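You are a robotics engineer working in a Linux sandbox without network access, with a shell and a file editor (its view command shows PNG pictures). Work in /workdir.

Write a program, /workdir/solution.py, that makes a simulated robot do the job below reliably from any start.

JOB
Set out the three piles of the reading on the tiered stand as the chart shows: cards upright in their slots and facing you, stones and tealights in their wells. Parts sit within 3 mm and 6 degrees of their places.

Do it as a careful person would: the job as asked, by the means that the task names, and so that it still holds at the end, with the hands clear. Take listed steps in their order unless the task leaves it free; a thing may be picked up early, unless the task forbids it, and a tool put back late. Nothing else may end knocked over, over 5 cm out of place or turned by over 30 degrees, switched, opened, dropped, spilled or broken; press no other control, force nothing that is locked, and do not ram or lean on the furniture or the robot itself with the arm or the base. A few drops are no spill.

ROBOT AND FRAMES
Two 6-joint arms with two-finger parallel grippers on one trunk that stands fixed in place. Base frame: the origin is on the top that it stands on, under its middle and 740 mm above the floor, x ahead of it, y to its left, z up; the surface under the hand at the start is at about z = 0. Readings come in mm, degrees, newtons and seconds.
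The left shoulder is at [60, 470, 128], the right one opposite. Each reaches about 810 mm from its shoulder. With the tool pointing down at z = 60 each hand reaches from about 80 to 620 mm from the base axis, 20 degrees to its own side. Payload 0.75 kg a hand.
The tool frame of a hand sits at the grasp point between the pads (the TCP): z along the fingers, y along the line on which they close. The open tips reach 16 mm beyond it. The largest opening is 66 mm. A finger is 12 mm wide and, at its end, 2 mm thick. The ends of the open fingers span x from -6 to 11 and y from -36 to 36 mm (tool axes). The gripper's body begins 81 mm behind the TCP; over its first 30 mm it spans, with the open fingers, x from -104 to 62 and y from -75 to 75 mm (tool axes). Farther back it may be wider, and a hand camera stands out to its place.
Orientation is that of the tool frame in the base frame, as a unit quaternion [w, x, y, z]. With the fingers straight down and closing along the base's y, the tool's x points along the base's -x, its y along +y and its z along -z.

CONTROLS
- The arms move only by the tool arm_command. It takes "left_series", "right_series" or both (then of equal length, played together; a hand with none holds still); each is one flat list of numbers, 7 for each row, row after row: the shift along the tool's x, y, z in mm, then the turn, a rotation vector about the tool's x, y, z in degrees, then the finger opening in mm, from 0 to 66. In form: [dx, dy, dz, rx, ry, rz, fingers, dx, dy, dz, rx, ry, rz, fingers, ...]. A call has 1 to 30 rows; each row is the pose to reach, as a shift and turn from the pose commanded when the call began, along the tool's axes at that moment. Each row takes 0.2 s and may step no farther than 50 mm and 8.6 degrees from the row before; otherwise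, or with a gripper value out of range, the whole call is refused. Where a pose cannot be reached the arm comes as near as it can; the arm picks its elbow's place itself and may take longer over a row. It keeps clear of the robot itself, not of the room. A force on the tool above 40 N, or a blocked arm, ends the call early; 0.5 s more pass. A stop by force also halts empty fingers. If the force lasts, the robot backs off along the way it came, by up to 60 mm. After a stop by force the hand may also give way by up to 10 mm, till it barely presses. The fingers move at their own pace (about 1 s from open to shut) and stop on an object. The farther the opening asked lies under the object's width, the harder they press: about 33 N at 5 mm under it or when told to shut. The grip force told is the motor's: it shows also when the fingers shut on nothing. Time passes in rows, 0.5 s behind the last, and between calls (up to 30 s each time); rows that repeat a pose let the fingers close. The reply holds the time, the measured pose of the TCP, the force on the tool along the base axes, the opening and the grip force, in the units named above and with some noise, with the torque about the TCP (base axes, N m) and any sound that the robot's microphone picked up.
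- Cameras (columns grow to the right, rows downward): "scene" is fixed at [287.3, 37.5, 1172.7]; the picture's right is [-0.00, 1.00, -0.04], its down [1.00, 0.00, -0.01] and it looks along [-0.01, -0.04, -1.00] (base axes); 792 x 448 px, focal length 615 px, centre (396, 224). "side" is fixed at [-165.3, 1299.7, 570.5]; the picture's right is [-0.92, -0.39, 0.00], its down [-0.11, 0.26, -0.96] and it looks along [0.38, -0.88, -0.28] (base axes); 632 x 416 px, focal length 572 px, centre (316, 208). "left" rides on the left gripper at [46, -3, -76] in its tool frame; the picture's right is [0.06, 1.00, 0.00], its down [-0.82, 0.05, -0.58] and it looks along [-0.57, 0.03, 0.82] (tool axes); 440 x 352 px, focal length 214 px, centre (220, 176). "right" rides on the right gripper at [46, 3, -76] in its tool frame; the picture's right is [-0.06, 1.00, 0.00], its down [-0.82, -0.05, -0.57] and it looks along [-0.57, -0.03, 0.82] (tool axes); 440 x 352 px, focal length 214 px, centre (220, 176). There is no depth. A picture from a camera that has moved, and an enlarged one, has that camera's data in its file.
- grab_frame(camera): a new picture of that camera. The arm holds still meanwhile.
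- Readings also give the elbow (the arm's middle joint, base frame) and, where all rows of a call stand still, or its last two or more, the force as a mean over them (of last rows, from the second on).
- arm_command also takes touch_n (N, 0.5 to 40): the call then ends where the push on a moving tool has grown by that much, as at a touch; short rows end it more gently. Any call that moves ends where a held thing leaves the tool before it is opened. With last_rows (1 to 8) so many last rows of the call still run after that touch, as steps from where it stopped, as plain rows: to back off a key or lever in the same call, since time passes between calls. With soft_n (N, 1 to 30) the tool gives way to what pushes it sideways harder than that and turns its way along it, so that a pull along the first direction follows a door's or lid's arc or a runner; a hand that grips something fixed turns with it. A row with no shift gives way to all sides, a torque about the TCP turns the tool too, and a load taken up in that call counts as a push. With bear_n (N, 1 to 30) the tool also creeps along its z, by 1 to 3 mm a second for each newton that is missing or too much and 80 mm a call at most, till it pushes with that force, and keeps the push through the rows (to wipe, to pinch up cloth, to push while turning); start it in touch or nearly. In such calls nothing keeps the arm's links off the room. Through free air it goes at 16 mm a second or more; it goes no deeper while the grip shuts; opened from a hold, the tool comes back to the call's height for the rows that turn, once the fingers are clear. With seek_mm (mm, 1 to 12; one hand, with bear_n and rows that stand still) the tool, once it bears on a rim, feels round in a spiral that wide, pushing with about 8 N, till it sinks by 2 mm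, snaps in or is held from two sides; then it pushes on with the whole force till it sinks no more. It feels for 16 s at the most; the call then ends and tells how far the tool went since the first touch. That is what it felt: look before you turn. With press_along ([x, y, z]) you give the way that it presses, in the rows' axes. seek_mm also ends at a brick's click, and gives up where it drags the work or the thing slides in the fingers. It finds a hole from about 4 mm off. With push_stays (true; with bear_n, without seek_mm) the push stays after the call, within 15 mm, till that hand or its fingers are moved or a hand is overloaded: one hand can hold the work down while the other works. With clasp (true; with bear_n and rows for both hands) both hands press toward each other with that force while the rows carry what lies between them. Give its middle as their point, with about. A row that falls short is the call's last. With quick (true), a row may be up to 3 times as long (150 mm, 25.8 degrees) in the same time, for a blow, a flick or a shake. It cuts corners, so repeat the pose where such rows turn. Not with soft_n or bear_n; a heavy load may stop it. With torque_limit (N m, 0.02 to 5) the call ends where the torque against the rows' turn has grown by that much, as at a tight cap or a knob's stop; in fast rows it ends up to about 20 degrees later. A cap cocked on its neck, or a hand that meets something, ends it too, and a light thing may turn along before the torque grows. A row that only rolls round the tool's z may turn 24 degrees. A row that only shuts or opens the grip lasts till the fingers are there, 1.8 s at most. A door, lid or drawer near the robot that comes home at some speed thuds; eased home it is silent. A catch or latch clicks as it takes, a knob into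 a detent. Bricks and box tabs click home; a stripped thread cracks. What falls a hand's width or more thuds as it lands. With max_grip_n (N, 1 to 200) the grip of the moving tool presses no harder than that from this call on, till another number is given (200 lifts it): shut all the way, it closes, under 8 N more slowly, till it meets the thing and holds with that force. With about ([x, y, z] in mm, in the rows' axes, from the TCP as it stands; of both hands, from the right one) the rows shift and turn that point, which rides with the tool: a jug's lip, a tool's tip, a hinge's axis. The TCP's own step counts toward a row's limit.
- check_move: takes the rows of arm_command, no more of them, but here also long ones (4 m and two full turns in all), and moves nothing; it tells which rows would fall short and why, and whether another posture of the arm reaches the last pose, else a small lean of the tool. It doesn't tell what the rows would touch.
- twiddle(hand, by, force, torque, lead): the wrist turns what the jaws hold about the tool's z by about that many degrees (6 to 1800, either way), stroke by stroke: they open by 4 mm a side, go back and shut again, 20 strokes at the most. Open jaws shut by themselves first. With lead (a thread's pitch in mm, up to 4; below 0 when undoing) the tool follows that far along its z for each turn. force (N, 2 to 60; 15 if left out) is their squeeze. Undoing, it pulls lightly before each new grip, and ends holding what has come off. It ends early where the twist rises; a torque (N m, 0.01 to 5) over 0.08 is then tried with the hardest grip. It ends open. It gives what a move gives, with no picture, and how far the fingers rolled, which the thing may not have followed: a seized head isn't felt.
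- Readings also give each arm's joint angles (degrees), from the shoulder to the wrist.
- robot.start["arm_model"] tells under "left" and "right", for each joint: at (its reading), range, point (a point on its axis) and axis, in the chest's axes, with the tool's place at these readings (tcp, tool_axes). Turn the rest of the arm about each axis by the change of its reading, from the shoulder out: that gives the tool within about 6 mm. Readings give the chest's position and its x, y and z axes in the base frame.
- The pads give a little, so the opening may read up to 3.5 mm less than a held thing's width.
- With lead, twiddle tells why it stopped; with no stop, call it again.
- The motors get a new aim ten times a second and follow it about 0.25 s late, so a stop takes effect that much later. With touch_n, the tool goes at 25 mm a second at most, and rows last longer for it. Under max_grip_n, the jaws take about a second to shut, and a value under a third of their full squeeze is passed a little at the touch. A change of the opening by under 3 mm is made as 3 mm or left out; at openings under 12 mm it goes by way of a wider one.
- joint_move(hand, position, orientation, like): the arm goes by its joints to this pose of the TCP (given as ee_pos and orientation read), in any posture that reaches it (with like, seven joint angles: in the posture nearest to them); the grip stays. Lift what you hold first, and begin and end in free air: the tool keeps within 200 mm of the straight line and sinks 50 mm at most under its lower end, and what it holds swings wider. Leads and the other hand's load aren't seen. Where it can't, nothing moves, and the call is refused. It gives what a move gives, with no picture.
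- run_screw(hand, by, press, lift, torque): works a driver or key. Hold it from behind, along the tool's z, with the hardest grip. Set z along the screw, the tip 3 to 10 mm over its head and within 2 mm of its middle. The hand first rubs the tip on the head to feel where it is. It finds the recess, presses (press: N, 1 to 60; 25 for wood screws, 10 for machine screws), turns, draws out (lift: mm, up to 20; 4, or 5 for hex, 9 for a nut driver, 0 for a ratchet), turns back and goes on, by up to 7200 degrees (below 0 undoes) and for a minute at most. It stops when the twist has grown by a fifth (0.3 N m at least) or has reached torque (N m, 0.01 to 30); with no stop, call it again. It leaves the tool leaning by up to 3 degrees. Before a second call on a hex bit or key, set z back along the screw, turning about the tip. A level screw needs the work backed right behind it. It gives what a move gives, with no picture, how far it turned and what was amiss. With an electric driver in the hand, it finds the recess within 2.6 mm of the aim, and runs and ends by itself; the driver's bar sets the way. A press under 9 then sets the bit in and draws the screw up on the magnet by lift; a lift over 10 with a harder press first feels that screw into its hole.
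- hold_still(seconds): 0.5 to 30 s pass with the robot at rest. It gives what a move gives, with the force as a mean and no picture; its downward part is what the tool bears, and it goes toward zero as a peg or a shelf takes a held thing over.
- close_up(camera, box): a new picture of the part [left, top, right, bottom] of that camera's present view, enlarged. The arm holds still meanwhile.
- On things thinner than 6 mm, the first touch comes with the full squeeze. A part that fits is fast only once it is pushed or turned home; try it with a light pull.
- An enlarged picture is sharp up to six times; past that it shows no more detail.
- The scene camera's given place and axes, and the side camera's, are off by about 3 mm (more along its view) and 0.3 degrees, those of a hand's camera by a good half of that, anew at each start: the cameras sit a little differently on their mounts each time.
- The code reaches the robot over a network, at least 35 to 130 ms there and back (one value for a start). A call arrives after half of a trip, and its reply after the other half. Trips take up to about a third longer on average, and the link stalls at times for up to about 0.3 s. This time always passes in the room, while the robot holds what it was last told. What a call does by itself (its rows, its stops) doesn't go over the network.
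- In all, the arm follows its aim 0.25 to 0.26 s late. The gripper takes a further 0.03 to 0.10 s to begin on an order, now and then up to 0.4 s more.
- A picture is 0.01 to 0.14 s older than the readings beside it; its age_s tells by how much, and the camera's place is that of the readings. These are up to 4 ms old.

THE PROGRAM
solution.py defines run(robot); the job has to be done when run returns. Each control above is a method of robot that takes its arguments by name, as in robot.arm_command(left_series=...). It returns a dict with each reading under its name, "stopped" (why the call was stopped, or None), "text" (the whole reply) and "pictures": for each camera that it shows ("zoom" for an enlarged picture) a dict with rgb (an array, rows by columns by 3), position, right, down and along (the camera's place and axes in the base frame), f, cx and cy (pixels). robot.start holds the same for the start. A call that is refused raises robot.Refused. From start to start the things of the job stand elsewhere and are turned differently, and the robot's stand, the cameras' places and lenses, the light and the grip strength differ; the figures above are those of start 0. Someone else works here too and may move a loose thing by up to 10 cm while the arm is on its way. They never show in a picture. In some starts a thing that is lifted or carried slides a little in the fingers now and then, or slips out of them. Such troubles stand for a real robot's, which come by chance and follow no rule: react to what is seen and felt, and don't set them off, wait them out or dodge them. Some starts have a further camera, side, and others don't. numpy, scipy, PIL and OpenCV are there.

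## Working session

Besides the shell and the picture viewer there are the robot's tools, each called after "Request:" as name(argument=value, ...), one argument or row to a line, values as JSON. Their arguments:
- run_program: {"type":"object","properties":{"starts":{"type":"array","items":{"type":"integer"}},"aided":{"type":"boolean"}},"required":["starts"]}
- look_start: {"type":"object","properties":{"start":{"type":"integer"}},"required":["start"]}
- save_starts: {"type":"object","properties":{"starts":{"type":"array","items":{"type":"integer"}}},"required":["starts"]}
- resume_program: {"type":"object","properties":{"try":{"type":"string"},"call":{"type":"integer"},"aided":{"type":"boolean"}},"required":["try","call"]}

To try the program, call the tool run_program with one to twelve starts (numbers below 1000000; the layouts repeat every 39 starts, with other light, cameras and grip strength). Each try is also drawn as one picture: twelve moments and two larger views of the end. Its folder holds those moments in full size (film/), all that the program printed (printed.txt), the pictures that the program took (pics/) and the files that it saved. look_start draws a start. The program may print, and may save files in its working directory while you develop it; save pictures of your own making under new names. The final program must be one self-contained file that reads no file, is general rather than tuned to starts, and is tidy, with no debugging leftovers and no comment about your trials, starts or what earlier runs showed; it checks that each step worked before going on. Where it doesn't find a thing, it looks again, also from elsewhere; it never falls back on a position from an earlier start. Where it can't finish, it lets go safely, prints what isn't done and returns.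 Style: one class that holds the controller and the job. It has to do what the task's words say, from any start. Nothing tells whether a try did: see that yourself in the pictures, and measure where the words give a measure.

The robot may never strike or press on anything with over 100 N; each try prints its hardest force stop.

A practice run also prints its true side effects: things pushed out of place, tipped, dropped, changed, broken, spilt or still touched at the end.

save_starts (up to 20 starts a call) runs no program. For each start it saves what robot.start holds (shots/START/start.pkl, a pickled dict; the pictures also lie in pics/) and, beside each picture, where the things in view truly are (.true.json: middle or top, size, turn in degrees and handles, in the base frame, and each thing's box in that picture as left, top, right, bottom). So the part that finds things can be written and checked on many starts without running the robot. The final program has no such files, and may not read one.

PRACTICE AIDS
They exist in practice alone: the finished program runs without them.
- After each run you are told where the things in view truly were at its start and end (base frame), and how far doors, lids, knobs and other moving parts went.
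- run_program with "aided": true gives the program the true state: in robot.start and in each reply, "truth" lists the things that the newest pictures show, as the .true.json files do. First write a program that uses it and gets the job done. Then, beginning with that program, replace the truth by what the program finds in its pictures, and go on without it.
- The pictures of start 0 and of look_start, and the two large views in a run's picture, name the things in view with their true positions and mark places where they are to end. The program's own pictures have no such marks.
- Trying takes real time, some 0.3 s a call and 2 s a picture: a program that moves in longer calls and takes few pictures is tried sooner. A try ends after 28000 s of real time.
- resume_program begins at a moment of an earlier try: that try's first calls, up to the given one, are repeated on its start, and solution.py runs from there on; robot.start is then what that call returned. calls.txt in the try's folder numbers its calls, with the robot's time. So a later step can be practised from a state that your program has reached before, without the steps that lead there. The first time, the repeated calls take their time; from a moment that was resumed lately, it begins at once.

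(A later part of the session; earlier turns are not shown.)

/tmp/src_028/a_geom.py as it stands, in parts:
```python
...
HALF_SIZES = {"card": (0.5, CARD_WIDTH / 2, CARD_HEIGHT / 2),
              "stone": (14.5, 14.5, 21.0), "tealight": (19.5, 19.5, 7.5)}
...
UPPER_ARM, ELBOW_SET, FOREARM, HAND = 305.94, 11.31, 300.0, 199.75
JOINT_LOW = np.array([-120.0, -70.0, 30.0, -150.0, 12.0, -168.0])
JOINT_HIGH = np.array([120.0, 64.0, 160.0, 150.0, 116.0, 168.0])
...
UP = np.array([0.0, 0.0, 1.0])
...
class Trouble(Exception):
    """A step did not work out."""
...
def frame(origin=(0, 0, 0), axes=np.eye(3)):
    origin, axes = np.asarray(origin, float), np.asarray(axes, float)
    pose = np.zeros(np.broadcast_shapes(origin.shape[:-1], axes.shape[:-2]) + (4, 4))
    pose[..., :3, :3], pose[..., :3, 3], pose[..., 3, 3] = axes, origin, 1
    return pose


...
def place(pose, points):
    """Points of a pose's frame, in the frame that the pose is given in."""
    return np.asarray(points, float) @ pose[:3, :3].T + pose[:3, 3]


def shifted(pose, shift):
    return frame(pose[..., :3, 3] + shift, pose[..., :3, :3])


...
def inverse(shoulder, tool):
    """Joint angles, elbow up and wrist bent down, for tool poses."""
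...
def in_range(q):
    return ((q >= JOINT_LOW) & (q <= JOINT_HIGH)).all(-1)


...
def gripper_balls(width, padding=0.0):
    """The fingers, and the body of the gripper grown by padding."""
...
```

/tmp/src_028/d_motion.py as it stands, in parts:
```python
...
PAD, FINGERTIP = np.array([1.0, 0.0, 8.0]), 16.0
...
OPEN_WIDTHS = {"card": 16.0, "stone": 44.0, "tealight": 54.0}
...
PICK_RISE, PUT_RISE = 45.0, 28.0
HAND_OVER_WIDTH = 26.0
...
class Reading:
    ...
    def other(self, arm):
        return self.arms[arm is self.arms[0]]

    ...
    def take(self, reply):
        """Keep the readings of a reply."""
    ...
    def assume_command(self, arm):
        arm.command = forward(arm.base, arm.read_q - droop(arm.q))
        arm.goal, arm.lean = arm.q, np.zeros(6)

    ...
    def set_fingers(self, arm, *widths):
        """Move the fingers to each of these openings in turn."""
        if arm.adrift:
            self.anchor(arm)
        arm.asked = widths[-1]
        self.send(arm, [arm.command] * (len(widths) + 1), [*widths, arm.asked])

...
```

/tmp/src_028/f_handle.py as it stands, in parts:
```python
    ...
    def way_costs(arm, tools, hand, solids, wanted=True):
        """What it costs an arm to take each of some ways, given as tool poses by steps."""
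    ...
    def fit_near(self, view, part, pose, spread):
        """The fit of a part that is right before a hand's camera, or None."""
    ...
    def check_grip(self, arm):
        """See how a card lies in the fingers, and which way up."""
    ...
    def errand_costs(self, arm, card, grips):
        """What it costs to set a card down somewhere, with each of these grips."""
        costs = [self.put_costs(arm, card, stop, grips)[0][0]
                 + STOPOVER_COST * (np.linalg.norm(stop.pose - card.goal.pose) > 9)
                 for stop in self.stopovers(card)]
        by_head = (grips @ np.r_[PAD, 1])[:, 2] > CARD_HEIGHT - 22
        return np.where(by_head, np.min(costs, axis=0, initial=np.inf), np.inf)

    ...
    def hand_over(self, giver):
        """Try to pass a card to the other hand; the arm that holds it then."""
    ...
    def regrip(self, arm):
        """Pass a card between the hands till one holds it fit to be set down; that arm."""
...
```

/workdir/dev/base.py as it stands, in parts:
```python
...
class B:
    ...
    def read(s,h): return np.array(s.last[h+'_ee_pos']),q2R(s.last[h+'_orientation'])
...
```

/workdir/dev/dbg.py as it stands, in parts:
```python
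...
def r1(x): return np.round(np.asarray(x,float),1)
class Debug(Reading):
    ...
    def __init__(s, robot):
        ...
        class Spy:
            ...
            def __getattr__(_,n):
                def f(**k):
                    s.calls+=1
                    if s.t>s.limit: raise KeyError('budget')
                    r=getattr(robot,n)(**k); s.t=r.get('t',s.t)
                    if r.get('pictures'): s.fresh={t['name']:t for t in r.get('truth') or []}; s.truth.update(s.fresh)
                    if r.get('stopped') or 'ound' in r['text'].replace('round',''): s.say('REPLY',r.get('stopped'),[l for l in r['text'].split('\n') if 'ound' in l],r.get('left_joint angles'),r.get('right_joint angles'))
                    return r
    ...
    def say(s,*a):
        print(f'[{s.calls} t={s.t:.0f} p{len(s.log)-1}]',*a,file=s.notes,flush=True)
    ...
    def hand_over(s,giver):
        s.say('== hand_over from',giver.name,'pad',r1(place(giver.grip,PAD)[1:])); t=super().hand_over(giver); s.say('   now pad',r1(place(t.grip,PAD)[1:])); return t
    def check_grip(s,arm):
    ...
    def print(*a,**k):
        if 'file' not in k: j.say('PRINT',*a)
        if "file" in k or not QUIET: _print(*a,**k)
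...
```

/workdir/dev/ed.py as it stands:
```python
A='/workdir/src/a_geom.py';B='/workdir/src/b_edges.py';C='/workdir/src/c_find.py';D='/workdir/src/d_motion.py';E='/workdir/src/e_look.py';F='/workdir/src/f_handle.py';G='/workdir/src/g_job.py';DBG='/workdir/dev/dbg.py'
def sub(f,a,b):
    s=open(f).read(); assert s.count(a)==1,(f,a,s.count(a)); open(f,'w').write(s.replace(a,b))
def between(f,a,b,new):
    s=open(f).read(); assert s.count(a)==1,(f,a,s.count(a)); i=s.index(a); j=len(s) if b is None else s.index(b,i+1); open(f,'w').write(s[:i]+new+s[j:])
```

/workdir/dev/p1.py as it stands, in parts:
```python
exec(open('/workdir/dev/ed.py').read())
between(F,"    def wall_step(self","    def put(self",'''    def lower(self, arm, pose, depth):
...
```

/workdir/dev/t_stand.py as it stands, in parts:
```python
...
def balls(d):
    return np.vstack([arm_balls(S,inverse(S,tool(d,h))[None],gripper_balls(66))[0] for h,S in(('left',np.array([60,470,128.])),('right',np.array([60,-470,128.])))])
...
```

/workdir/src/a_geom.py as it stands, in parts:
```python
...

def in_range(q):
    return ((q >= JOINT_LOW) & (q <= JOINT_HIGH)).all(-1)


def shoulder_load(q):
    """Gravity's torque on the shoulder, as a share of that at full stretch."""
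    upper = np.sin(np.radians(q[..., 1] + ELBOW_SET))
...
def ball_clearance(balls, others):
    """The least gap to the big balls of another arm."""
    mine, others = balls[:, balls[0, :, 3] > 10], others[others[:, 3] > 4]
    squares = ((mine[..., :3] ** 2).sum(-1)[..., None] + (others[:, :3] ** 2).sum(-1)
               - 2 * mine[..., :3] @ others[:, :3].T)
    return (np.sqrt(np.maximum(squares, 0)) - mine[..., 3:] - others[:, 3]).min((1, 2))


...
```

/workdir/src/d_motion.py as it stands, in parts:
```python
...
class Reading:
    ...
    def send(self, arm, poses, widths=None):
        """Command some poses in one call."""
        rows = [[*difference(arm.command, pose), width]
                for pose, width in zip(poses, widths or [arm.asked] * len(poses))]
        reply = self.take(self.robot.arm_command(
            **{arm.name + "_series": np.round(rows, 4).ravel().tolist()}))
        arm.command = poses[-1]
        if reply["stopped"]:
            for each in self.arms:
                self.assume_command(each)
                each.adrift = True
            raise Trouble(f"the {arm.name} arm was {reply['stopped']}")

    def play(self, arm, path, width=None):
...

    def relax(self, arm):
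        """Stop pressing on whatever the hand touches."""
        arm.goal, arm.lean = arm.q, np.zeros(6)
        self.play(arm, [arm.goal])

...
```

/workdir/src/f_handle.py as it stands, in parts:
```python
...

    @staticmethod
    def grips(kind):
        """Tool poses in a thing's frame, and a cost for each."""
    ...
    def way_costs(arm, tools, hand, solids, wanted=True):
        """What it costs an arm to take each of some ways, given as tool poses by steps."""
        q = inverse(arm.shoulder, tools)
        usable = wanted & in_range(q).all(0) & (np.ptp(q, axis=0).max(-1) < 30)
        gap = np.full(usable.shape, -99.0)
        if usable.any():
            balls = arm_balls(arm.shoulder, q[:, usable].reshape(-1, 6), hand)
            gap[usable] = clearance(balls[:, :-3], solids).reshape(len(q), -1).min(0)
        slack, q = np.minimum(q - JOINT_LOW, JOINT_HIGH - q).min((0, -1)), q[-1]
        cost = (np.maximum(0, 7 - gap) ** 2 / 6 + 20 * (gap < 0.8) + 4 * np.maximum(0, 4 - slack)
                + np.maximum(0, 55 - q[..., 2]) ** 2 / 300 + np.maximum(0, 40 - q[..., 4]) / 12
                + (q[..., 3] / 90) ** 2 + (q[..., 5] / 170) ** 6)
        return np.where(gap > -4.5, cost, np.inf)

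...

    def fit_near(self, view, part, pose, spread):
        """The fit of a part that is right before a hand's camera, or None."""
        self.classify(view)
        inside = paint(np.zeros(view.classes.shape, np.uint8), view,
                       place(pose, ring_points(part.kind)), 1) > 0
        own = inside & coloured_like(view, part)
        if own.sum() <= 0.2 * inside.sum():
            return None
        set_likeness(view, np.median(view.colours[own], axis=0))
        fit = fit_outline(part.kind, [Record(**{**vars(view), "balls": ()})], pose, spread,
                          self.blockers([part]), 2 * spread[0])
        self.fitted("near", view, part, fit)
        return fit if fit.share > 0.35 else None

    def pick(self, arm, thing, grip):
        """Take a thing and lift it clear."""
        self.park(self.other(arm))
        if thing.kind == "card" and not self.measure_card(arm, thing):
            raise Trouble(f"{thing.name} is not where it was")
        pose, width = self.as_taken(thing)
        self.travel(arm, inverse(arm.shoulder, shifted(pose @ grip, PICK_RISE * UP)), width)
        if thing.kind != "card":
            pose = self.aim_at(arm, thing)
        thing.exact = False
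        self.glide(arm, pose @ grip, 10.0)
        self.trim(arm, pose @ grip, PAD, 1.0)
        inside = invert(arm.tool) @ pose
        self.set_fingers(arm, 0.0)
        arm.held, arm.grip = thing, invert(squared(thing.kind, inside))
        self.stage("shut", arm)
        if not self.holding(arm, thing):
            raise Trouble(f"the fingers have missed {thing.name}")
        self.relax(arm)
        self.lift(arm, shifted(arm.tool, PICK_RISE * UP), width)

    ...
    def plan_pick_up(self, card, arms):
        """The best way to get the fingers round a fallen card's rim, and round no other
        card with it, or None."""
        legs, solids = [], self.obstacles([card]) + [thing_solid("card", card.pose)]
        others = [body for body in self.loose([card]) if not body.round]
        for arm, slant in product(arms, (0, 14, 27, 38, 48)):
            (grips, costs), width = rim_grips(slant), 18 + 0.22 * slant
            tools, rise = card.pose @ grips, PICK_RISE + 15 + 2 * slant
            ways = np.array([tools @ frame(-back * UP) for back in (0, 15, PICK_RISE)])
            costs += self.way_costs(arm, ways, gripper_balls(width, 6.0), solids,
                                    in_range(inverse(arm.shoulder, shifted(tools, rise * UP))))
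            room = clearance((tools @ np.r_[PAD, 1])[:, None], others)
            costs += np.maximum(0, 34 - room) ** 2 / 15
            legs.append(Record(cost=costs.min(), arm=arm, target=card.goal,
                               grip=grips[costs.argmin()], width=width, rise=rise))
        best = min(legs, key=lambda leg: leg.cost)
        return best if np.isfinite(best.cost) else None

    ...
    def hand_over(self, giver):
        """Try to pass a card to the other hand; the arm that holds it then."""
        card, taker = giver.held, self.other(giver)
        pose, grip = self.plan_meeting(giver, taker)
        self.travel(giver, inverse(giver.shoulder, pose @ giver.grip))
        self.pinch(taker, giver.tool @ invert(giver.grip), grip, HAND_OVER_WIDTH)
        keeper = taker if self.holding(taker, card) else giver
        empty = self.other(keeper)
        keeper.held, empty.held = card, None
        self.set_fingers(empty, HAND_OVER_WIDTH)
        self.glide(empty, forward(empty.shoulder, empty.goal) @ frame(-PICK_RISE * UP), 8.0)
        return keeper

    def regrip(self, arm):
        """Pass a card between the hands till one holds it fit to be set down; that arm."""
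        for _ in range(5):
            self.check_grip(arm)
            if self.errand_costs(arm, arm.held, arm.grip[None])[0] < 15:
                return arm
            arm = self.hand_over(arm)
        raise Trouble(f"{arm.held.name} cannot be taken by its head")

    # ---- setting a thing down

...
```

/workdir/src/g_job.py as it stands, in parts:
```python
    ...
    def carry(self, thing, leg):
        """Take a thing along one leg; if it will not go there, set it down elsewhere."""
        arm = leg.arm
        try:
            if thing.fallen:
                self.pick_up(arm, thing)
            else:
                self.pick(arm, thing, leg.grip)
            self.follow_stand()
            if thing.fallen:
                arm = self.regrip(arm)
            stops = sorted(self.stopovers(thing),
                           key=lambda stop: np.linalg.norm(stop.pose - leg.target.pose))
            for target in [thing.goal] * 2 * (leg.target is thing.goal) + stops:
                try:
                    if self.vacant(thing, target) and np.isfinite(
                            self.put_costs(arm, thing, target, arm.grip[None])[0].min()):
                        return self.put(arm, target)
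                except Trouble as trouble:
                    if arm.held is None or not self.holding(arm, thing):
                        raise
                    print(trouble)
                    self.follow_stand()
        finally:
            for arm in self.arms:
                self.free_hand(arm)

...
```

```bash
cd /workdir; sed -n 290,546p src/e_look.py
```

```text
                                    for other in others):
                card.pose = pose
        poses = [None if card.pose is None else
                 self.fit_card(view, card, card.pose, (5, 5, 0.5, 0.2, 0.7, 3), 4) for card in cards]
        for card, pose in zip(cards, poses):
            card.pose, card.exact = pose, pose is not None
            if card.exact:
                self.racks.append(frame(pose[:3, 3], turn(2, heading(pose))))

    def fit_card(self, view, card, pose, spread, reach=8, leans=(0,)):
        """The pose of a card in a view, or None; it is within about spread of this pose."""
        solids, fits = self.blockers([card]), []
        depth = (middle_of("card", pose) - view.pose[:3, 3]) @ view.pose[:3, 2]
        for lean in leans:
            start = nudged(pose, [0, 0, 0, 0, lean, 0])
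            _, shift = best_shift(view, moved_edges(start, card.edges), solids, reach)
            fits.append(fit_edges([view], card.edges, pose, spread, (5, 4, 3, 2, 2), solids, 0.9,
                                  start=shifted(start, view.pose[:3, :2] @ shift * depth / view.f)))
        fit = max(fits, key=lambda fit: fit.count)
        self.fitted("card", view, card, fit)
        return fit.pose if fit.share > 0.5 and fit.count >= 20 else None

    def fitted(self, *what):
        pass

    def see_card(self, arm, card):
        """Measure how a card stands where it was last known, from where the arm's camera is."""
        view = self.look(arm)
        seat, slack = frame(card.pose[:3, 3], turn(2, heading(card.pose))), 3.0
        for step, pile in product(range(3), range(3)):
            slot = self.slot(step, pile).pose
            if np.linalg.norm((seat - slot)[:2, 3]) < 10:
                seat, slack = slot, 0.5
        pose = self.fit_card(view, card, seat, (3, 4, 4, 3, 4, 2), 8, (-4.5, 0, 4.5))
        if pose is not None and abs(pose[2, 3] - seat[2, 3]) < 6 and abs(pose[2, 1]) < 0.04:
            pose = self.fit_card(view, card, seat, (slack, 1.5, 0.5, 0.1, 4, 0.7), 6,
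                                 [difference(seat, pose)[4]])
        card.exact = pose is not None
        card.pose = pose if card.exact else card.pose

    def measure_card(self, arm, card):
        """Look at the head of a standing card from close by; whether it is there."""
        self.park(self.other(arm))
        card.exact = False
        points = place(card.pose, [(-3, y, z) for y in (-40, 0, 40) for z in (95, 118, 140)])
        for downs, distances in (((1.4, 2.0, 1.0), (210, 250, 300)), ((0.8, 1.1), (280, 330, 240))):
            wishes = self.ahead(*[(1, -arm.side * across, -down) for down in downs
                                  for across in (0, 0.5, -0.5, 1.0)])
            if self.face(arm, points, wishes, distances, skip=[card]):
                self.see_card(arm, card)
            if card.exact:
                break
        return card.exact

    # ---- finding a card that has fallen

    def fallen_fits(self, views, card, spots, guesses=()):
        """A card's best fits in views of about these spots, but not where other cards are."""
        self.classify(views[0])
        others = [middle_of("card", other.pose) for other in self.things
                  if other.kind == "card" and other.pose is not None and other is not card]
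        guesses = [*guesses] + [pose for spot in spots
                                for pose in guess_fallen(views[0], card, spot)]
        return [fit for fit in fit_fallen(views, card, guesses, self.blockers([card]))
                if fit.count > 60 and fit.share > 0.35
                and -15 < middle_of("card", fit.pose)[2] < 450
                and all(np.linalg.norm(middle_of("card", fit.pose) - other) > 12
                        for other in others)][:3]

    def measure_fallen(self, arm, card):
        """Look at a fallen card from above and twice from close by; whether it is there."""
        for each in self.arms:
            self.park(each)
        views, fits = [], []
        for camera in (None, arm, arm):
            middle, normal = middle_of("card", card.pose), card.pose[:3, 0]
            if camera is not None:
                points = place(card.pose, face_points()[5::26, 4::22].reshape(-1, 3)) + 4 * UP
                wishes = [wish for wish in fan(-normal * np.sign(normal[2] - 0.2 * normal[0])
                                               - 0.8 * UP)
                          if all(angle_between(wish, middle - view.pose[:3, 3]) > 25
                                 for view in views[:-1])]
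                if not self.face(arm, points, wishes, (270, 320, 370), skip=[card]):
                    break
            views.insert(0, self.zoom(camera, box_corners(middle, (85, 85, 30)),
                                      1.5 if camera else 2.5))
            fits = self.fallen_fits(views, card, [middle],
                                    [card.pose] + [fit.pose for fit in fits[1:]])
            if fits and fits[0].share > 0.45:
                card.pose = fits[0].pose
        for fit in fits[:1]: self.fitted("fallen", views[0], card, fit)
        card.exact = bool(fits) and fits[0].share > 0.45 and fits[0].count > 200
        return card.exact

    def search_card(self, card):
        """Look for a card about where it was lost, then farther off; whether it is found."""
        grid = place(self.stand, plan_grid((-130, 110), range(-440, 441, 220), 0.0).reshape(-1, 3))
        near = card.lost_at * [1, 1, 0]
        spots = sorted(grid, key=lambda spot: np.linalg.norm(spot - near))
        slants = [(0, 0), (0.8, 0), (-0.6, 0.3), (0, 0.9), (0.3, -0.6)]
        leads = []
        for spot, slant in [*product([near], [None] + slants), *product(spots, [None]),
                            *product(spots[:4], slants[:2])]:
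            arm, card.pose = self.nearest_arm(frame(spot)), None
            self.park(self.other(arm))
            if slant is None:
                self.park(arm)
                view, heights = self.zoom(None, box_corners(spot + 70 * UP, (180, 180, 0))), [70]
            elif self.face(arm, box_corners(spot + 110 * UP, (50, 50, 0)),
                           fan(self.ahead((slant[0], -arm.side * slant[1], -1))[0]), (340, 390)):
                view, heights = self.look(arm), [40, 110, 165]
            else:
                continue
            for fit in self.fallen_fits([view], card, spot + np.outer(heights, UP))[:1]:
                self.fitted("lead", view, card, fit)
                if all(np.linalg.norm(difference(lead, fit.pose)) > 15 for lead in leads):
                    card.pose = fit.pose
                    leads.append(fit.pose)
                    if self.measure_fallen(self.nearest_arm(card.pose), card):
                        return True
        card.pose = None
        return False

    def find_card(self, card):
        """Find out where a card is: where it was, in its slot, or fallen."""
        if card.pose is not None and card.fallen:
            if self.measure_fallen(self.nearest_arm(card.pose), card):
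                return
        elif card.pose is not None:
            for pose in [card.pose] + [card.goal.pose] * int(self.vacant(card, card.goal)):
                card.pose = pose
                if self.measure_card(self.nearest_arm(pose), card):
                    return
        if not self.search_card(card):
            raise Trouble(f"{card.name} is not to be seen")
        misses = [difference(seat.pose, card.pose) for seat in self.stopovers(card)]
        card.fallen = all(np.linalg.norm(miss[:3]) > 8 or np.linalg.norm(miss[3:]) > 7
                          for miss in misses)

    # ---- finding the stones and the tealights

    def classify(self, view):
        if not hasattr(view, "classes"):
            covers = [place(card.pose, box_corners((0, 0, 80), (3, 52, 66)))
                      for card in self.things if card.kind == "card" and card.pose is not None]
            covers.append(place(self.chart, box_corners((0, 0, 162), (1, 214, 144))))
            view.classes = colour_classes(view, self.greys[view.camera], covers)

    def blobs(self, view, part):
        self.classify(view)
        return [blob for blob in find_blobs(view, part, self.ground() + stand_solids(self.stand))
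                if all(np.linalg.norm(blob.point - lead) > 20 for lead in part.false_leads)]

    def spot_parts(self, view):
        """Give a rough place to each part that is missing or has been moved."""
        for part in self.things:
            if part.kind == "card" or any(part is arm.held for arm in self.arms):
                continue
            blobs = self.blobs(view, part)
            if part.pose is not None:
                middle = middle_of(part.kind, part.pose)
                if any(np.linalg.norm(project(view, middle) - blob.pixel) * np.linalg.norm(
                        middle - view.pose[:3, 3]) / view.f < 12 for blob in blobs):
                    continue
                gone = seen(view, box_corners(middle + 6 * UP, 6), self.blockers([part])).all()
                blobs = [blob for blob in blobs if gone and blob.flaw < 0.8
                         and np.linalg.norm(blob.point - middle) < 150]
            if blobs and blobs[0].flaw < 1.2:
                part.pose = pose_about(part.kind, blobs[0].point)
                part.exact = part.done = False

    def find_parts(self):
        """Look over the table, from above and then by hand, till no part is missing."""
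        self.spot_parts(self.look())
        tour = [(190, 120), (60, 245), (220, 320), (-130, 200), (60, 470), (-150, 30), (170, -20),
                (-60, 450)]
        for (x, y), arm in product(tour, self.arms):
            if not self.missing(cards=False):
                break
            self.park(self.other(arm))
            wishes = self.ahead(*[(a, -arm.side * b, -1) for a, b in
                                  ((0, 0), (0.25, 0), (0, 0.3), (0.3, 0.4), (0.5, 0), (0, 0.8))])
            if self.face(arm, place(self.stand, box_corners((x, arm.side * y, 20), (60, 60, 0))),
                         wishes, (330, 290, 380)):
                self.spot_parts(self.look(arm))

    def close_views(self, arm, part):
        """Two enlarged views of a part and its neighbours, from well apart."""
        views = []
        for _ in range(3):
            middle = middle_of(part.kind, part.pose)
            wishes = [wish for wish in fan(-UP)
                      if all(angle_between(wish, middle - view.pose[:3, 3]) > 30 for view in views)]
            if len(views) == 2 or not self.face(arm, box_corners(middle + 4 * UP, 9), wishes,
                                                (200, 240, 290), skip=[part]):
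                break
            view = self.zoom(arm, box_corners(middle, (50, 50, 10)), 2.3)
            if self.on_stand(middle):
                self.steady(view, 0.4)
            self.spot_parts(view)
            if self.blob_at(view, part, part.pose) is None:
                self.spot_parts(self.look(arm))
            else:
                views.append(view)
        return views

    def blob_at(self, view, part, pose):
        """The blob in a view that stands for a part at about this pose."""
        middle = middle_of(part.kind, pose)
        pixel, size = project(view, middle), np.linalg.norm(middle - view.pose[:3, 3]) / view.f
        return next((blob for blob in self.blobs(view, part)
                     if np.linalg.norm(blob.pixel - pixel) * size < 25), None)

    def measure_part(self, part):
        """Find a part's exact pose from close by, and its neighbours' too."""
        middle = middle_of(part.kind, part.pose)
        for arm in sorted(self.arms, key=lambda arm: np.linalg.norm(arm.shoulder - middle)):
            self.park(self.other(arm))
            views = self.close_views(arm, part)
            for other in self.things:
                if other.kind != "card" and other.pose is not None and (
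                        other is part or not other.exact):
                    blobs = [self.blob_at(view, other, other.pose) for view in views]
                    blobs = [blob for blob in blobs if blob is not None]
                    if len(blobs) == 2 or (blobs and other is part):
                        fit = fit_part(other.kind, blobs, self.blockers([other]))
                        self.fitted("part", blobs[0].view, other, fit)
                        least = 0.55 if other is part else 0.8
                        if fit.share > least and fit.count >= 48 * least * len(blobs):
                            other.pose, other.exact = self.settled(other, fit.pose, blobs), True
            if part.exact:
                return
            if views:
                part.false_leads.append(middle_of(part.kind, part.pose))
                break
        part.pose = None
        raise Trouble(f"{part.name} is not where it seemed to be")

    def settled(self, part, pose, blobs):
        """A measured pose, set true on the table or the mat where it nearly is."""
        middle, axis = middle_of(part.kind, pose), pose[:3, 2]
        if self.on_stand(middle):
            return pose
        if angle_between(axis, UP) < 8:
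            axis, height = UP, HALF_SIZES[part.kind][2]
        elif part.kind == "stone" and abs(axis[2]) < 0.1:
            axis, height = axis * [1, 1, 0], HALF_SIZES[part.kind][0]
        else:
            return pose
        level = MAT_TOP * (self.inset(middle) + middle[2] - height > MAT_TOP / 2)
        if middle[2] - height > level + 6:
            return pose
        resting = pose_about(part.kind, np.r_[middle[:2], level + height], axis)
        upward = np.abs(resting[2, :3])
        return fit_outline(part.kind, [blob.view for blob in blobs], resting,
                           np.r_[6 * (1 - upward), 4 * upward] + 0.02, self.blockers([part]),
                           4.5, 0.25).pose
```

```bash
cd /workdir; tail -30 solution.py; ls runs | tail -5; cat runs/030*/printed.txt | head -60; grep -rh "out of reach" runs/028*/*/*.txt runs/028*/*.txt 2>/dev/null | head -5 | cut -c1-400
```

```text
import numpy as np
def run(robot):
    for a in ('left','right'):
        out=[]
        def go(rows):
            r=robot.arm_command(**{a+'_series':[x for row in rows for x in row]}); return r[a+'_grip_force']
        for w in (66,16,16,26):
            go([(0,0,0,0,0,0,w)]*2)
            v=[go([(0,0,0,0,0,0,0)]*2)]
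            for k in range(3):
                s=(-1)**k; v.append(go([(0,8*i*s,0,4*i*s,0,0,0) for i in range(1,5)]))
            go([(0,-8*i,0,-4*i,0,0,0) for i in range(1,5)])
            out.append(v)
        print(a,out)
028_start33
028_start6
029_start0
030_start14
030_start22
left [[26.1, 25.5, 26.0, 25.7], [26.2, 25.9, 25.5, 25.2], [25.6, 26.6, 25.3, 25.8], [26.0, 25.3, 25.1, 25.7]]
right [[23.5, 24.1, 23.5, 23.9], [26.0, 26.0, 26.1, 25.3], [26.1, 25.9, 26.4, 25.8], [26.3, 26.0, 25.6, 25.8]]
left [[25.7, 25.4, 26.0, 26.0], [26.1, 25.4, 26.0, 25.7], [26.1, 25.9, 25.9, 25.7], [25.4, 25.8, 25.3, 25.3]]
right [[23.6, 23.1, 23.1, 23.3], [25.8, 26.2, 25.8, 26.0], [26.0, 25.5, 25.7, 25.6], [25.7, 25.7, 25.6, 25.6]]
```

```bash
cd /workdir; ls runs/028* | head -40; cat dev/t37.py; cat dev/off.py; cat dev/p.sh dev/n.sh dev/w.sh
```

```text
runs/028_start10:
calls.txt
film
film.png
log.pkl
notes.txt
pics
printed.txt
solution.py

runs/028_start11:
calls.txt
film
film.png
log.pkl
notes.txt
pics
printed.txt
solution.py

runs/028_start14:
calls.txt
film
film.png
log.pkl
notes.txt
pics
printed.txt
solution.py

runs/028_start19:
calls.txt
film
film.png
log.pkl
notes.txt
pics
printed.txt
solution.py

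exec(open('/workdir/dev/off.py').read())
ex=pickle.load(open('/workdir/dev/fallen.pkl','rb')); fit={**pickle.load(open('/workdir/dev/fallen_fit0.pkl','rb')),**pickle.load(open('/workdir/dev/fallen_fit19.pkl','rb'))}; last=None
for k in eval(sys.argv[1]):
    if k in (2,18,35,24,36): continue
    run,i,n,t=ex[k]
    if run!=last: D=load(run); last=run
    j,v=at(D,i); card=next(c for c in j.things if tname(c)==n); card.pose=fit[k,0]; card.fallen=True
    t0=time.time(); l=j.plan(card); s=f"{k} {middle_of('card',card.pose).round().astype(int)} t{angle_between(card.pose[:3,2],UP):.0f}"
    if l is None: print(s,'NONE'); continue
    T=card.pose@l.grip; g=clearance(arm_balls(l.arm.shoulder,inverse(l.arm.shoulder,T[None]),gripper_balls(l.width,6.))[:,:-3],j.obstacles([card]))[0]
    print(s,l.arm.name[0],f'c{l.cost:.0f} w{l.width:.0f} gap{g:.0f} pad',place(l.grip,PAD)[1:].round().astype(int),'down',round(angle_between(T[:3,2],-UP)),round(time.time()-t0,1))
import sys,pickle,time,glob; sys.path.insert(0,'/workdir/dev')
exec(''.join(open(f).read() for f in sorted(glob.glob('/workdir/src/[a-z]_*.py'))));exec(open('/workdir/dev/stub.py').read())
from tru import truth
from lg import *
np.set_printoptions(suppress=True,precision=2,linewidth=200)
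BE=back_edges()
def offline(s):
    j=Reading(Record(start=pickle.load(open(f'/workdir/shots/{s}/start.pkl','rb'))));T=truth(s);y0=T['leaf card']['centre'][1]-345
    j.stand=j.mat=frame((291,y0,0));stub_world(j,T,y0);j.surveyed=True
    for t in j.things: t.exact=True;t.done=False;t.false_leads=[]
    for a in j.arms: a.q=np.array([-8.0*a.side,-28,105,0,100,-8.0*a.side]);a.goal=a.q;a.tool=forward(a.shoulder,a.q)
    return j
def at(D,n):
    """the controller's state at picture n, and that view"""
    j=Reading(Record(start=D['start']));l=D['log'][n];j.mat=D['stand'];j.stand=l.get('stand',j.mat);j.chart=l['chart'];j.racks=l['racks'];j.greys=D.get('greys',{});j.scene_pose=D.get('scene_pose');j.surveyed=True
    j.things=[]
    for t,u in zip(l['things'],D['things']):
        r=Record(**{**u,**t});r.goal=Record(**u['goal']);r.false_leads=[];r.fallen=False;r.back_edges=BE;j.things.append(r)
    for a,x in zip(j.arms,l['arms']):
        a.error=x['error'];a.read=forward(a.base,x['read_q']);a.width=x['width'];j.correct(a);a.goal=a.q;a.grip=x['grip'];a.held=next((t for t in j.things if t.name==x['held']),None)
    v=make_view(l['pic'],l['pose'],l['balls'].astype(float));v.camera=l['camera'];v.tag=l['tag'];v.l=l;v.truth=l.get('truth');v.zoom=v.f/D['start']['pictures'][v.camera]['f']
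    return j,v
def euler(p): return Rotation.from_matrix(p[:3,:3]).as_euler('ZYX',degrees=True)
def draw(v,P,col=(255,0,0),im=None):
    im=np.clip(v.rgb*1.3,0,255).astype(np.uint8) if im is None else im
    for p in project(v,P): cv2.circle(im,tuple(np.clip(p*4,-9999,9999).round().astype(int).tolist()),3,col,-1,shift=2)
    return im
exec(open('/workdir/dev/dbg.py').read().split('class Debug')[0])
np.set_printoptions(suppress=True,precision=2,linewidth=200)
#!/bin/bash
/workdir/dev/n.sh $1 "${2:-PRINT|REPLY|RESULT|DROPPED}" | grep -v "on purpose" | cut -c1-${3:-150} | awk '{k=$0; sub(/^\[[^]]*\] /,"",k); if(k==p){c++}else{if(p!="")print first, (c>1?"x"c:""); first=$0; c=1}; p=k} END{print first, (c>1?"x"c:"")}'
#!/bin/bash
# notes without the bulk: n.sh run [pattern]
grep -E "${2:-==|PRINT|REPLY|lean|seated|off true}" /workdir/runs/$1/notes.txt -h | sed 's/np.float64//g; s/  */ /g' | cut -c1-190
#!/bin/bash
# w.sh run from to
sed 's/np.float64//g; s/  */ /g' /workdir/runs/$1/notes.txt | awk -F'[][ ]' "\$2>=$2 && \$2<=$3" | grep -vE "${4:-steady}" | cut -c1-${5:-170}
```

```bash
cd /workdir; grep -n -i "reach\|short" runs/028_start33/calls.txt | head -5 | cut -c1-600; echo; for d in runs/028* runs/024*; do echo $d $(grep -c -i "reach" $d/calls.txt); done; head -c 900 runs/028_start33/calls.txt; echo; grep -h -o -i "[^.;]*reach[^.;]*" runs/02[48]*/calls.txt | sed 's/[0-9][0-9.]*/N/g' | sort | uniq -c | sort -rn | head
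```

```text
runs/028_start10 0
runs/028_start11 0
runs/028_start14 0
runs/028_start19 0
runs/028_start2 0
runs/028_start22 0
runs/028_start26 0
runs/028_start31 0
runs/028_start33 0
runs/028_start6 0
runs/024_start11 0
runs/024_start17 0
runs/024_start23 0
runs/024_start24 0
runs/024_start25 0
runs/024_start28 0
runs/024_start29 0
runs/024_start32 0
runs/024_start35 0
runs/024_start36 0
runs/024_start37 0
runs/024_start38 0
1 0.9 s joint_move
2 1.9 s joint_move
3 3.7 s arm_command
4 5.5 s arm_command
5 7.2 s arm_command
6 8.8 s arm_command
7 10.6 s arm_command
8 12.4 s arm_command
9 12.5 s grab_frame
10 13.2 s close_up
11 16.7 s arm_command
12 16.8 s grab_frame
13 21.1 s arm_command
14 21.3 s grab_frame
15 28.2 s arm_command
16 29.4 s arm_command
17 29.5 s grab_frame
18 31.6 s arm_command
19 31.6 s grab_frame
20 38.4 s arm_command
21 40.4 s arm_command
22 40.5 s grab_frame
23 45.2 s arm_command
24 45.3 s grab_frame
25 48.8 s arm_command
26 48.9 s grab_frame
27 53.1 s arm_command
28 53.1 s grab_frame
29 57.4 s arm_command
30 57.5 s grab_frame
31 57.6 s close_up
32 57.7 s close_up
33 57.8 s close_up
34 57.9 s close_up
35 58.0 s close_up
36 58.1 s close_up
37 61.4 s arm_command
38 61.5 s grab_frame
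39 61.6 s close_up
40 61.7 s close_up
41 66.3 s arm_command
42 66.4 s close_up
43 70.5 s arm_command
44 73.9 s ar
```

```bash
cd /workdir; grep -h "  shut" runs/028*/notes.txt runs/024*/notes.txt | awk '$5<2.5{printf "%.2f ", $6/$8}' | tr ' ' '\n' | sort -n | uniq -c; for d in runs/028*; do echo $d $(grep -h "  shut" $d/notes.txt | awk '$5<2.5{printf "%s/%s ", $6,$8}'); done
```

```text
      1 1.00
      1 1.13
      1 1.14
      2 1.16
      2 1.17
      9 1.18
      5 1.19
      9 1.20
     11 1.21
     10 1.22
     15 1.23
     10 1.24
     15 1.25
     30 1.26
     21 1.27
     26 1.28
     20 1.29
     20 1.30
     12 1.31
     14 1.32
      9 1.33
     10 1.34
     13 1.35
      9 1.36
      9 1.37
     10 1.38
      9 1.39
      3 1.40
      5 1.41
      8 1.42
      7 1.43
      4 1.44
      2 1.45
      2 1.46
      2 1.47
      2 1.48
      2 1.49
      2 1.50
runs/028_start10 32.0/26.6 33.4/26.6 30.1/25.5 33.4/26.6 32.2/26.6 29.9/25.5 32.9/25.5 33.0/25.5 33.0/26.6 33.1/25.5 33.2/25.5 32.6/26.6 33.4/26.6 30.8/25.5 31.8/26.6 31.5/25.5 30.7/25.5
runs/028_start11 28.2/21.0 29.7/20.9 29.9/20.9 30.1/21.0 29.4/21.0 29.7/20.9 29.9/21.0 30.2/21.0 29.8/21.0 29.8/20.9 30.4/20.9 27.9/20.9 28.4/21.0 30.0/20.9 28.1/20.9 30.2/21.0 28.2/20.9
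runs/028_start14 33.1/22.4 33.2/26.0 32.5/26.0 31.5/22.4 32.3/26.0 30.7/26.0 32.3/26.0 32.5/22.4 31.1/22.4 32.9/26.0 33.0/26.0 33.0/26.0 32.8/22.4 32.7/26.0 33.0/26.0
runs/028_start19 26.6/22.2 26.8/22.7 28.1/22.2 27.5/22.7 29.2/22.2 29.4/22.7 28.9/22.2 27.6/22.7 28.8/22.2 29.0/22.2 29.0/22.7
runs/028_start2 28.8/21.8 30.2/21.8 30.4/23.2 30.0/23.2 30.2/21.8 28.3/23.2 30.6/23.2 30.0/21.8 30.3/23.2 29.1/21.8 30.5/23.2 28.0/23.2 30.3/21.8 30.1/21.8 30.2/21.8 27.7/23.2 29.9/23.2
runs/028_start22 32.5/26.3 30.0/25.8 33.3/26.3 32.9/25.8 33.3/25.8 30.6/26.3 33.1/25.8 29.5/25.8 30.5/25.8 33.0/25.8 31.8/26.3 33.1/26.3 32.3/26.3 32.0/26.3 32.3/25.8 32.4/25.8
runs/028_start26 22.7/18.3 22.7/18.0 21.6/18.3 23.0/18.3 23.0/18.0 22.8/18.3 23.4/18.0 23.1/18.3 22.7/18.0 23.3/18.0 23.0/18.3 23.3/18.3 22.7/18.0 22.1/18.0
runs/028_start31 25.9/21.0 24.7/20.4 25.5/20.4 26.2/21.0 25.8/20.4 24.9/20.4 26.4/20.4 23.7/21.0 24.8/21.0 25.7/20.4 26.0/20.4 26.0/20.4 25.9/21.0 26.2/20.4 20.9/21.0 25.2/21.0 25.5/20.4 26.3/21.0 25.0/20.4 24.9/21.0 26.5/21.0 25.6/21.0 26.0/20.4 25.0/20.4 24.5/20.4 25.4/20.4
runs/028_start33 26.3/20.6 25.0/18.9 26.3/18.9 26.0/20.6 26.3/20.6 26.0/20.6 24.1/18.9 25.8/18.9 25.7/20.6 25.6/18.9 26.0/18.9 25.5/18.9 25.0/20.6 24.8/20.6 26.6/20.6 26.0/18.9 25.7/18.9 25.8/18.9 26.1/18.9 26.0/18.9 25.1/18.9 24.1/18.9 25.9/18.9 26.4/20.6
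runs/028_start6 24.7/16.8 25.2/19.7 24.8/19.7 24.8/16.8 24.5/16.8 25.2/16.8 23.7/19.7 23.5/19.7 24.8/19.7 25.2/16.8 23.3/19.7 25.1/16.8 24.8/19.7 25.0/16.8 24.7/16.8 25.0/19.7
```

```bash
cd /workdir; cat runs/029_start0/printed.txt | cut -c1-1500 | head -30; cat runs/029_start0/solution.py | tail -20
```

```text
{'stopped': None, 't': 4.6, 'right_ee_pos': [349.6, -350.0, 318.9], 'right_orientation': [0.001, 0.971, 0.238, -0.009], 'right_contact_force': [-2.1, -0.3, -1.3], 'right_ft_torque': [-0.01, -0.04, 0.0], 'right_width': 66.0, 'right_grip_force': 0.1, 'right_joint angles': [22.5, -5.7, 0.0, 79.0, 0.0, 107.8, 174.8], 'right_elbow': [86.8, -459.0, 431.9], 'right hand out of reach, approached as far as the arm can': 'row 20 (row 20: joint 6 at its end (1 is at the shoulder); short by 1.0 mm and 7.0 degrees)', "right joints allow a turn about the tool's z of": [0.0, -350.0], 'truth': [{'name': 'moon card', 'centre': [312.0, -345.0, 82.0], 'size': [97.0, 1.0, 142.0], 'yaw': -90.0, 'tilt': 0, 'foot_top_z': [11.0, 153.0]}, {'name': 'flame card', 'centre': [282.0, 345.0, 82.0], 'size': [97.0, 1.0, 142.0], 'yaw': -90.0, 'tilt': 0, 'foot_top_z': [11.0, 153.0]}, {'name': 'leaf card', 'centre': [382.0, 345.0, 82.0], 'size': [97.0, 1.0, 142.0], 'yaw': -90.0, 'tilt': 0, 'foot_top_z': [11.0, 153.0]}, {'name': 'heart card', 'centre': [432.0, -345.0, 82.0], 'size': [97.0, 1.0, 142.0], 'yaw': -90.0, 'tilt': 0, 'foot_top_z': [11.0, 153.0]}, {'name': 'sun card', 'centre': [252.0, -345.0, 82.0], 'size': [97.0, 1.0, 142.0], 'yaw': -90.0, 'tilt': 0, 'foot_top_z': [11.0, 153.0]}, {'name': 'star card', 'centre': [432.0, 345.0, 82.0], 'size': [97.0, 1.0, 142.0], 'yaw': -90.0, 'tilt': 0, 'foot_top_z': [11.0, 153.0]}, {'name': 'river card', 'centre': [332.0, 345.0, 82.0], 'size': [97.0, 1.0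, 142.0], 'yaw':
 | ut of reach, approached as far as the arm can: row 20 (row 20: joint 6 at its end (1 is at the shoulder); short by 1.0 mm and 7.0 degrees); right joints allow a turn about the tool's z of: [0.0, -350.0]; chest position: [0.1, -0.0, 128.2]; chest axes: [[1.0, 0.0, 0.0], [0.0, 1.0, 0.0], [0.0, 0.0, 1.0]]
[22.5, -5.4, 0.0, 78.6, 0.0, 107.9, 160.0] [350.3, -349.9, 319.5] None
import numpy as np
def run(robot):
    def show(r):
        print({k:v for k,v in r.items() if k not in ('pictures','text') and not k.startswith(('left','chest'))}); print(r['text'].split('t:')[0][:600], '|', r['text'][-300:].replace('\n','; '))
    rows=[x for i in range(1,29) for x in (0,0,-i*1.0,0,0,8*i,66)]
    show(robot.arm_command(right_series=rows))
    r=robot.arm_command(right_series=[0,0,0,0,0,-8,66,0,0,0,0,0,-16,66]); print(r['right_joint angles'],r['right_ee_pos'],r['stopped'])
```

```bash
cd /workdir; cat > /tmp/e1.py <<'EOF'
exec(open('/workdir/dev/ed.py').read())
# 1 fingertips against the other arm
sub(A,'''    """The least gap to the big balls of another arm."""
    mine, others = balls[:, balls[0, :, 3] > 10], others[others[:, 3] > 4]
''','''    """The least gap of an arm's bulk, fingertips and card to the balls of another arm."""
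    mine = balls[:, (balls[0, :, 3] > 10) | (balls[0, :, 3] <= 1.5)]
''')
# 4 shoulder singularity
sub(A,'''def in_range(q):
    return ((q >= JOINT_LOW) & (q <= JOINT_HIGH)).all(-1)
''','''def in_range(q):
    """Whether the joints keep to their limits, and the wrist off the first joint's axis."""
    out = (UPPER_ARM * np.sin(np.radians(q[..., 1] + ELBOW_SET))
           + FOREARM * np.sin(np.radians(q[..., 1] + q[..., 2])))
    return ((q >= JOINT_LOW) & (q <= JOINT_HIGH)).all(-1) & (out > 80)
''')
# 2 wraps
sub(F,'''        usable = wanted & in_range(q).all(0) & (np.ptp(q, axis=0).max(-1) < 30)
''','''        smooth = np.abs(np.diff(q, axis=0)).max((0, -1), initial=0) < 30
        usable = wanted & in_range(q).all(0) & smooth
''')
sub(F,'''            costs += self.way_costs(arm, ways, gripper_balls(width, 6.0), solids,
                                    in_range(inverse(arm.shoulder, shifted(tools, rise * UP))))
''','''            low, high = inverse(arm.shoulder, np.array([tools, shifted(tools, rise * UP)]))
            costs += self.way_costs(arm, ways, gripper_balls(width, 6.0), solids,
                                    in_range(high) & (np.abs(high - low).max(-1) < 60))
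''')
sub(D,'''        if reply["stopped"]:
            for each in self.arms:
                self.assume_command(each)
                each.adrift = True
            raise Trouble(f"the {arm.name} arm was {reply['stopped']}")
''','''        if reply["stopped"] or "out of reach" in reply["text"]:
            for each in self.arms:
                self.assume_command(each)
                each.adrift = True
            raise Trouble(f"the {arm.name} arm was {reply['stopped'] or 'at the end of its reach'}")
''')
# 3 regrip
between(F,'    def regrip(self, arm):','    # ---- setting a thing down','''    def regrip(self, card):
        """Pass a card between the hands till one holds it fit to be set down; that arm."""
        for _ in range(7):
            arm = next(arm for arm in self.arms if arm.held is card)
            try:
                self.check_grip(arm)
                if self.errand_costs(arm, card, arm.grip[None])[0] < 15:
                    return arm
                self.hand_over(arm)
            except Trouble as trouble:
                if arm.held is card:
                    if not self.holding(arm, card):
                        raise
                    self.set_fingers(self.other(arm), HAND_OVER_WIDTH)
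                print(trouble)
        raise Trouble(f"{card.name} cannot be taken by its head")

''')
sub(F,'''"""Try to pass a card to the other hand; the arm that holds it then."""''','''"""Try to pass a card to the other hand."""''')
sub(F,'''frame(-PICK_RISE * UP), 8.0)
        return keeper
''','''frame(-PICK_RISE * UP), 8.0)
''')
sub(G,'arm = self.regrip(arm)','arm = self.regrip(thing)')
sub(DBG,"t=super().hand_over(giver); s.say('   now pad',r1(place(t.grip,PAD)[1:])); return t","super().hand_over(giver); t=next(a for a in s.arms if a.held is not None); s.say('   now',t.name,'pad',r1(place(t.grip,PAD)[1:]))")
sub(DBG,"if r.get('stopped') or 'ound'","if r.get('stopped') or 'out of reach' in r['text'] or 'ound'")
# 5 holding
between(F,'''    @staticmethod
    def holding(arm, thing):''','    def fit_near(','''    def holding(self, arm, thing):
        """Whether the fingers are shut on a thing.  A card is too thin to show in their
        opening, but it shows in their motor's force."""
        if thing.kind != "card":
            return -7 < arm.width - 2 * HALF_SIZES[thing.kind][0] < 5
        if arm.width < 2.5 and arm.squeeze > 1.12 * arm.idle_squeeze:
            return True
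        return self.mean_squeeze(arm) > 1.06 * arm.idle_squeeze and arm.width < 2.5

''')
sub(D,'''    def relax(self, arm):''','''    def mean_squeeze(self, arm):
        return np.mean([self.take(self.robot.hold_still(seconds=0.5))[arm.name + "_grip_force"]
                        for _ in range(4)])

    def relax(self, arm):''')
sub(E,'''            self.set_fingers(arm, 0.0)
            arm.idle_squeeze = arm.squeeze
''','''            for width in (OPEN_WIDTHS["card"], 0.0) * 2:
                self.set_fingers(arm, width)
            arm.idle_squeeze = self.mean_squeeze(arm)
''')
EOF
python3 /tmp/e1.py; grep -n "holding(" src/*.py; grep -h "held thing\|left the tool" runs/028*/notes.txt | head -5 | cut -c1-200; python3 - <<'EOF'
import numpy as np
q=np.array([0,-28,105.]); print(np.cos(np.radians(q[1]+q[2]-90)), np.sin(np.radians(q[1]+q[2])))
EOF
time python3 dev/t37.py "range(0,35)"
```

```text
src/f_handle.py:120:    def holding(self, arm, thing):
src/f_handle.py:159:        if not self.holding(arm, thing):
src/f_handle.py:173:        if not self.holding(arm, arm.held):
src/f_handle.py:316:        keeper = taker if self.holding(taker, card) else giver
src/f_handle.py:333:                    if not self.holding(arm, card):
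src/f_handle.py:352:        if not self.holding(arm, thing):
src/g_job.py:51:                    if arm.held is None or not self.holding(arm, thing):
src/g_job.py:67:            if self.holding(arm, thing):
[270 t=464 p78] REPLY stopped in row 17 (right hand): the held thing left the tool; the commanded pose is now the measured one [] [7.8, -28.2, 0.0, 104.9, 1.7, 100.0, 10.7] [20.0, 7.9, 0.0, 75.9, 41.1
[274 t=468 p78] PRINT the right arm was stopped in row 17 (right hand): the held thing left the tool; the commanded pose is now the measured one
[605 t=1140 p150] REPLY stopped in row 5 (left hand): the held thing left the tool; the commanded pose is now the measured one [] [4.7, -24.3, 0.0, 106.9, 31.3, 93.5, -79.2] [6.7, -27.7, 0.0, 105.8, -
[1167 t=2027 p261] REPLY stopped in row 4 (right hand): the held thing left the tool; the commanded pose is now the measured one [] [8.1, -27.7, 0.0, 105.2, -0.8, 95.7, 12.5] [86.2, 39.0, 0.0, 76.9, -
[1171 t=2032 p261] PRINT the right arm was stopped in row 4 (right hand): the held thing left the tool; the commanded pose is now the measured one
0.9743700647852352 0.9743700647852352
0 [399 200  53] t90 l c0 w18 gap13 pad [-34  33] down 24 0.2
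1 [301 299  66] t38 l c2 w21 gap6 pad [36 71] down 69 0.2
3 [465 -43  32] t81 l c18 w29 gap1 pad [ 40 113] down 38 0.2
4 [430 -80  69] t112 r c6 w24 gap8 pad [-38  71] down 62 0.3
5 [459  97  30] t75 r c16 w29 gap6 pad [-40 113] down 48 0.2
6 [285  29  65] t62 l c6 w24 gap9 pad [ 38 111] down 70 0.3
7 [258 -82  46] t76 l c17 w29 gap2 pad [-40  92] down 39 0.3
8 [438  68  53] t121 r c13 w26 gap3 pad [ 39 132] down 43 0.3
9 [ 261 -195   43] t74 r c4 w24 gap7 pad [38 71] down 48 0.3
10 [ 464 -100   38] t70 l c14 w29 gap4 pad [40 71] down 41 0.2
11 [371 281  61] t137 l c2 w18 gap6 pad [34 33] down 57 0.2
12 [305 142  97] t26 l c2 w18 gap7 pad [34 52] down 62 0.2
13 [468 186  29] t90 l c46 w29 gap-0 pad [-40 133] down 31 0.2
14 [ 450 -281   26] t81 r c4 w24 gap8 pad [-38  71] down 49 0.2
15 [ 331 -243   26] t90 r c14 w29 gap4 pad [-40 113] down 37 0.2
16 [ 339 -342   86] t33 r c4 w18 gap3 pad [-34  33] down 52 0.2
17 [300  -8  60] t63 l c46 w29 gap-0 pad [ 40 113] down 64 0.3
19 [ 439 -281   27] t72 r c7 w24 gap3 pad [-38  51] down 55 0.2
20 [ 312 -121   99] t20 l c35 w29 gap2 pad [40 50] down 75 0.3
21 [274 -44  77] t46 r c4 w21 gap6 pad [-36  91] down 69 0.3
22 [255 327  28] t90 l c12 w26 gap2 pad [-39  51] down 52 0.2
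23 [152 286  16] t81 l c40 w26 gap-2 pad [-39  51] down 44 0.2
25 [403 -41  70] t149 r c14 w29 gap6 pad [40 92] down 57 0.2
26 [ 407 -229   17] t82 r c18 w29 gap1 pad [ 20 133] down 34 0.2
27 [412 226  40] t90 l c1 w18 gap9 pad [34 33] down 54 0.2
28 [428   5  52] t45 r c15 w29 gap4 pad [-40  92] down 58 0.3
29 [ 214 -242   22] t75 r c41 w26 gap-1 pad [ 19 132] down 37 0.2
30 [278  55  56] t67 l c10 w26 gap5 pad [-39  71] down 50 0.3
31 [265 112  50] t73 r c16 w29 gap4 pad [-40  92] down 50 0.3
32 [297  58  60] t117 l c39 w26 gap-0 pad [39 91] down 51 0.3
33 [318 246  26] t90 l c18 w29 gap1 pad [  0 133] down 40 0.2
34 [ 315 -323   49] t54 r c8 w26 gap6 pad [-39  71] down 51 0.3
real	0m14.990s
user	0m13.812s
sys	0m0.468s
```

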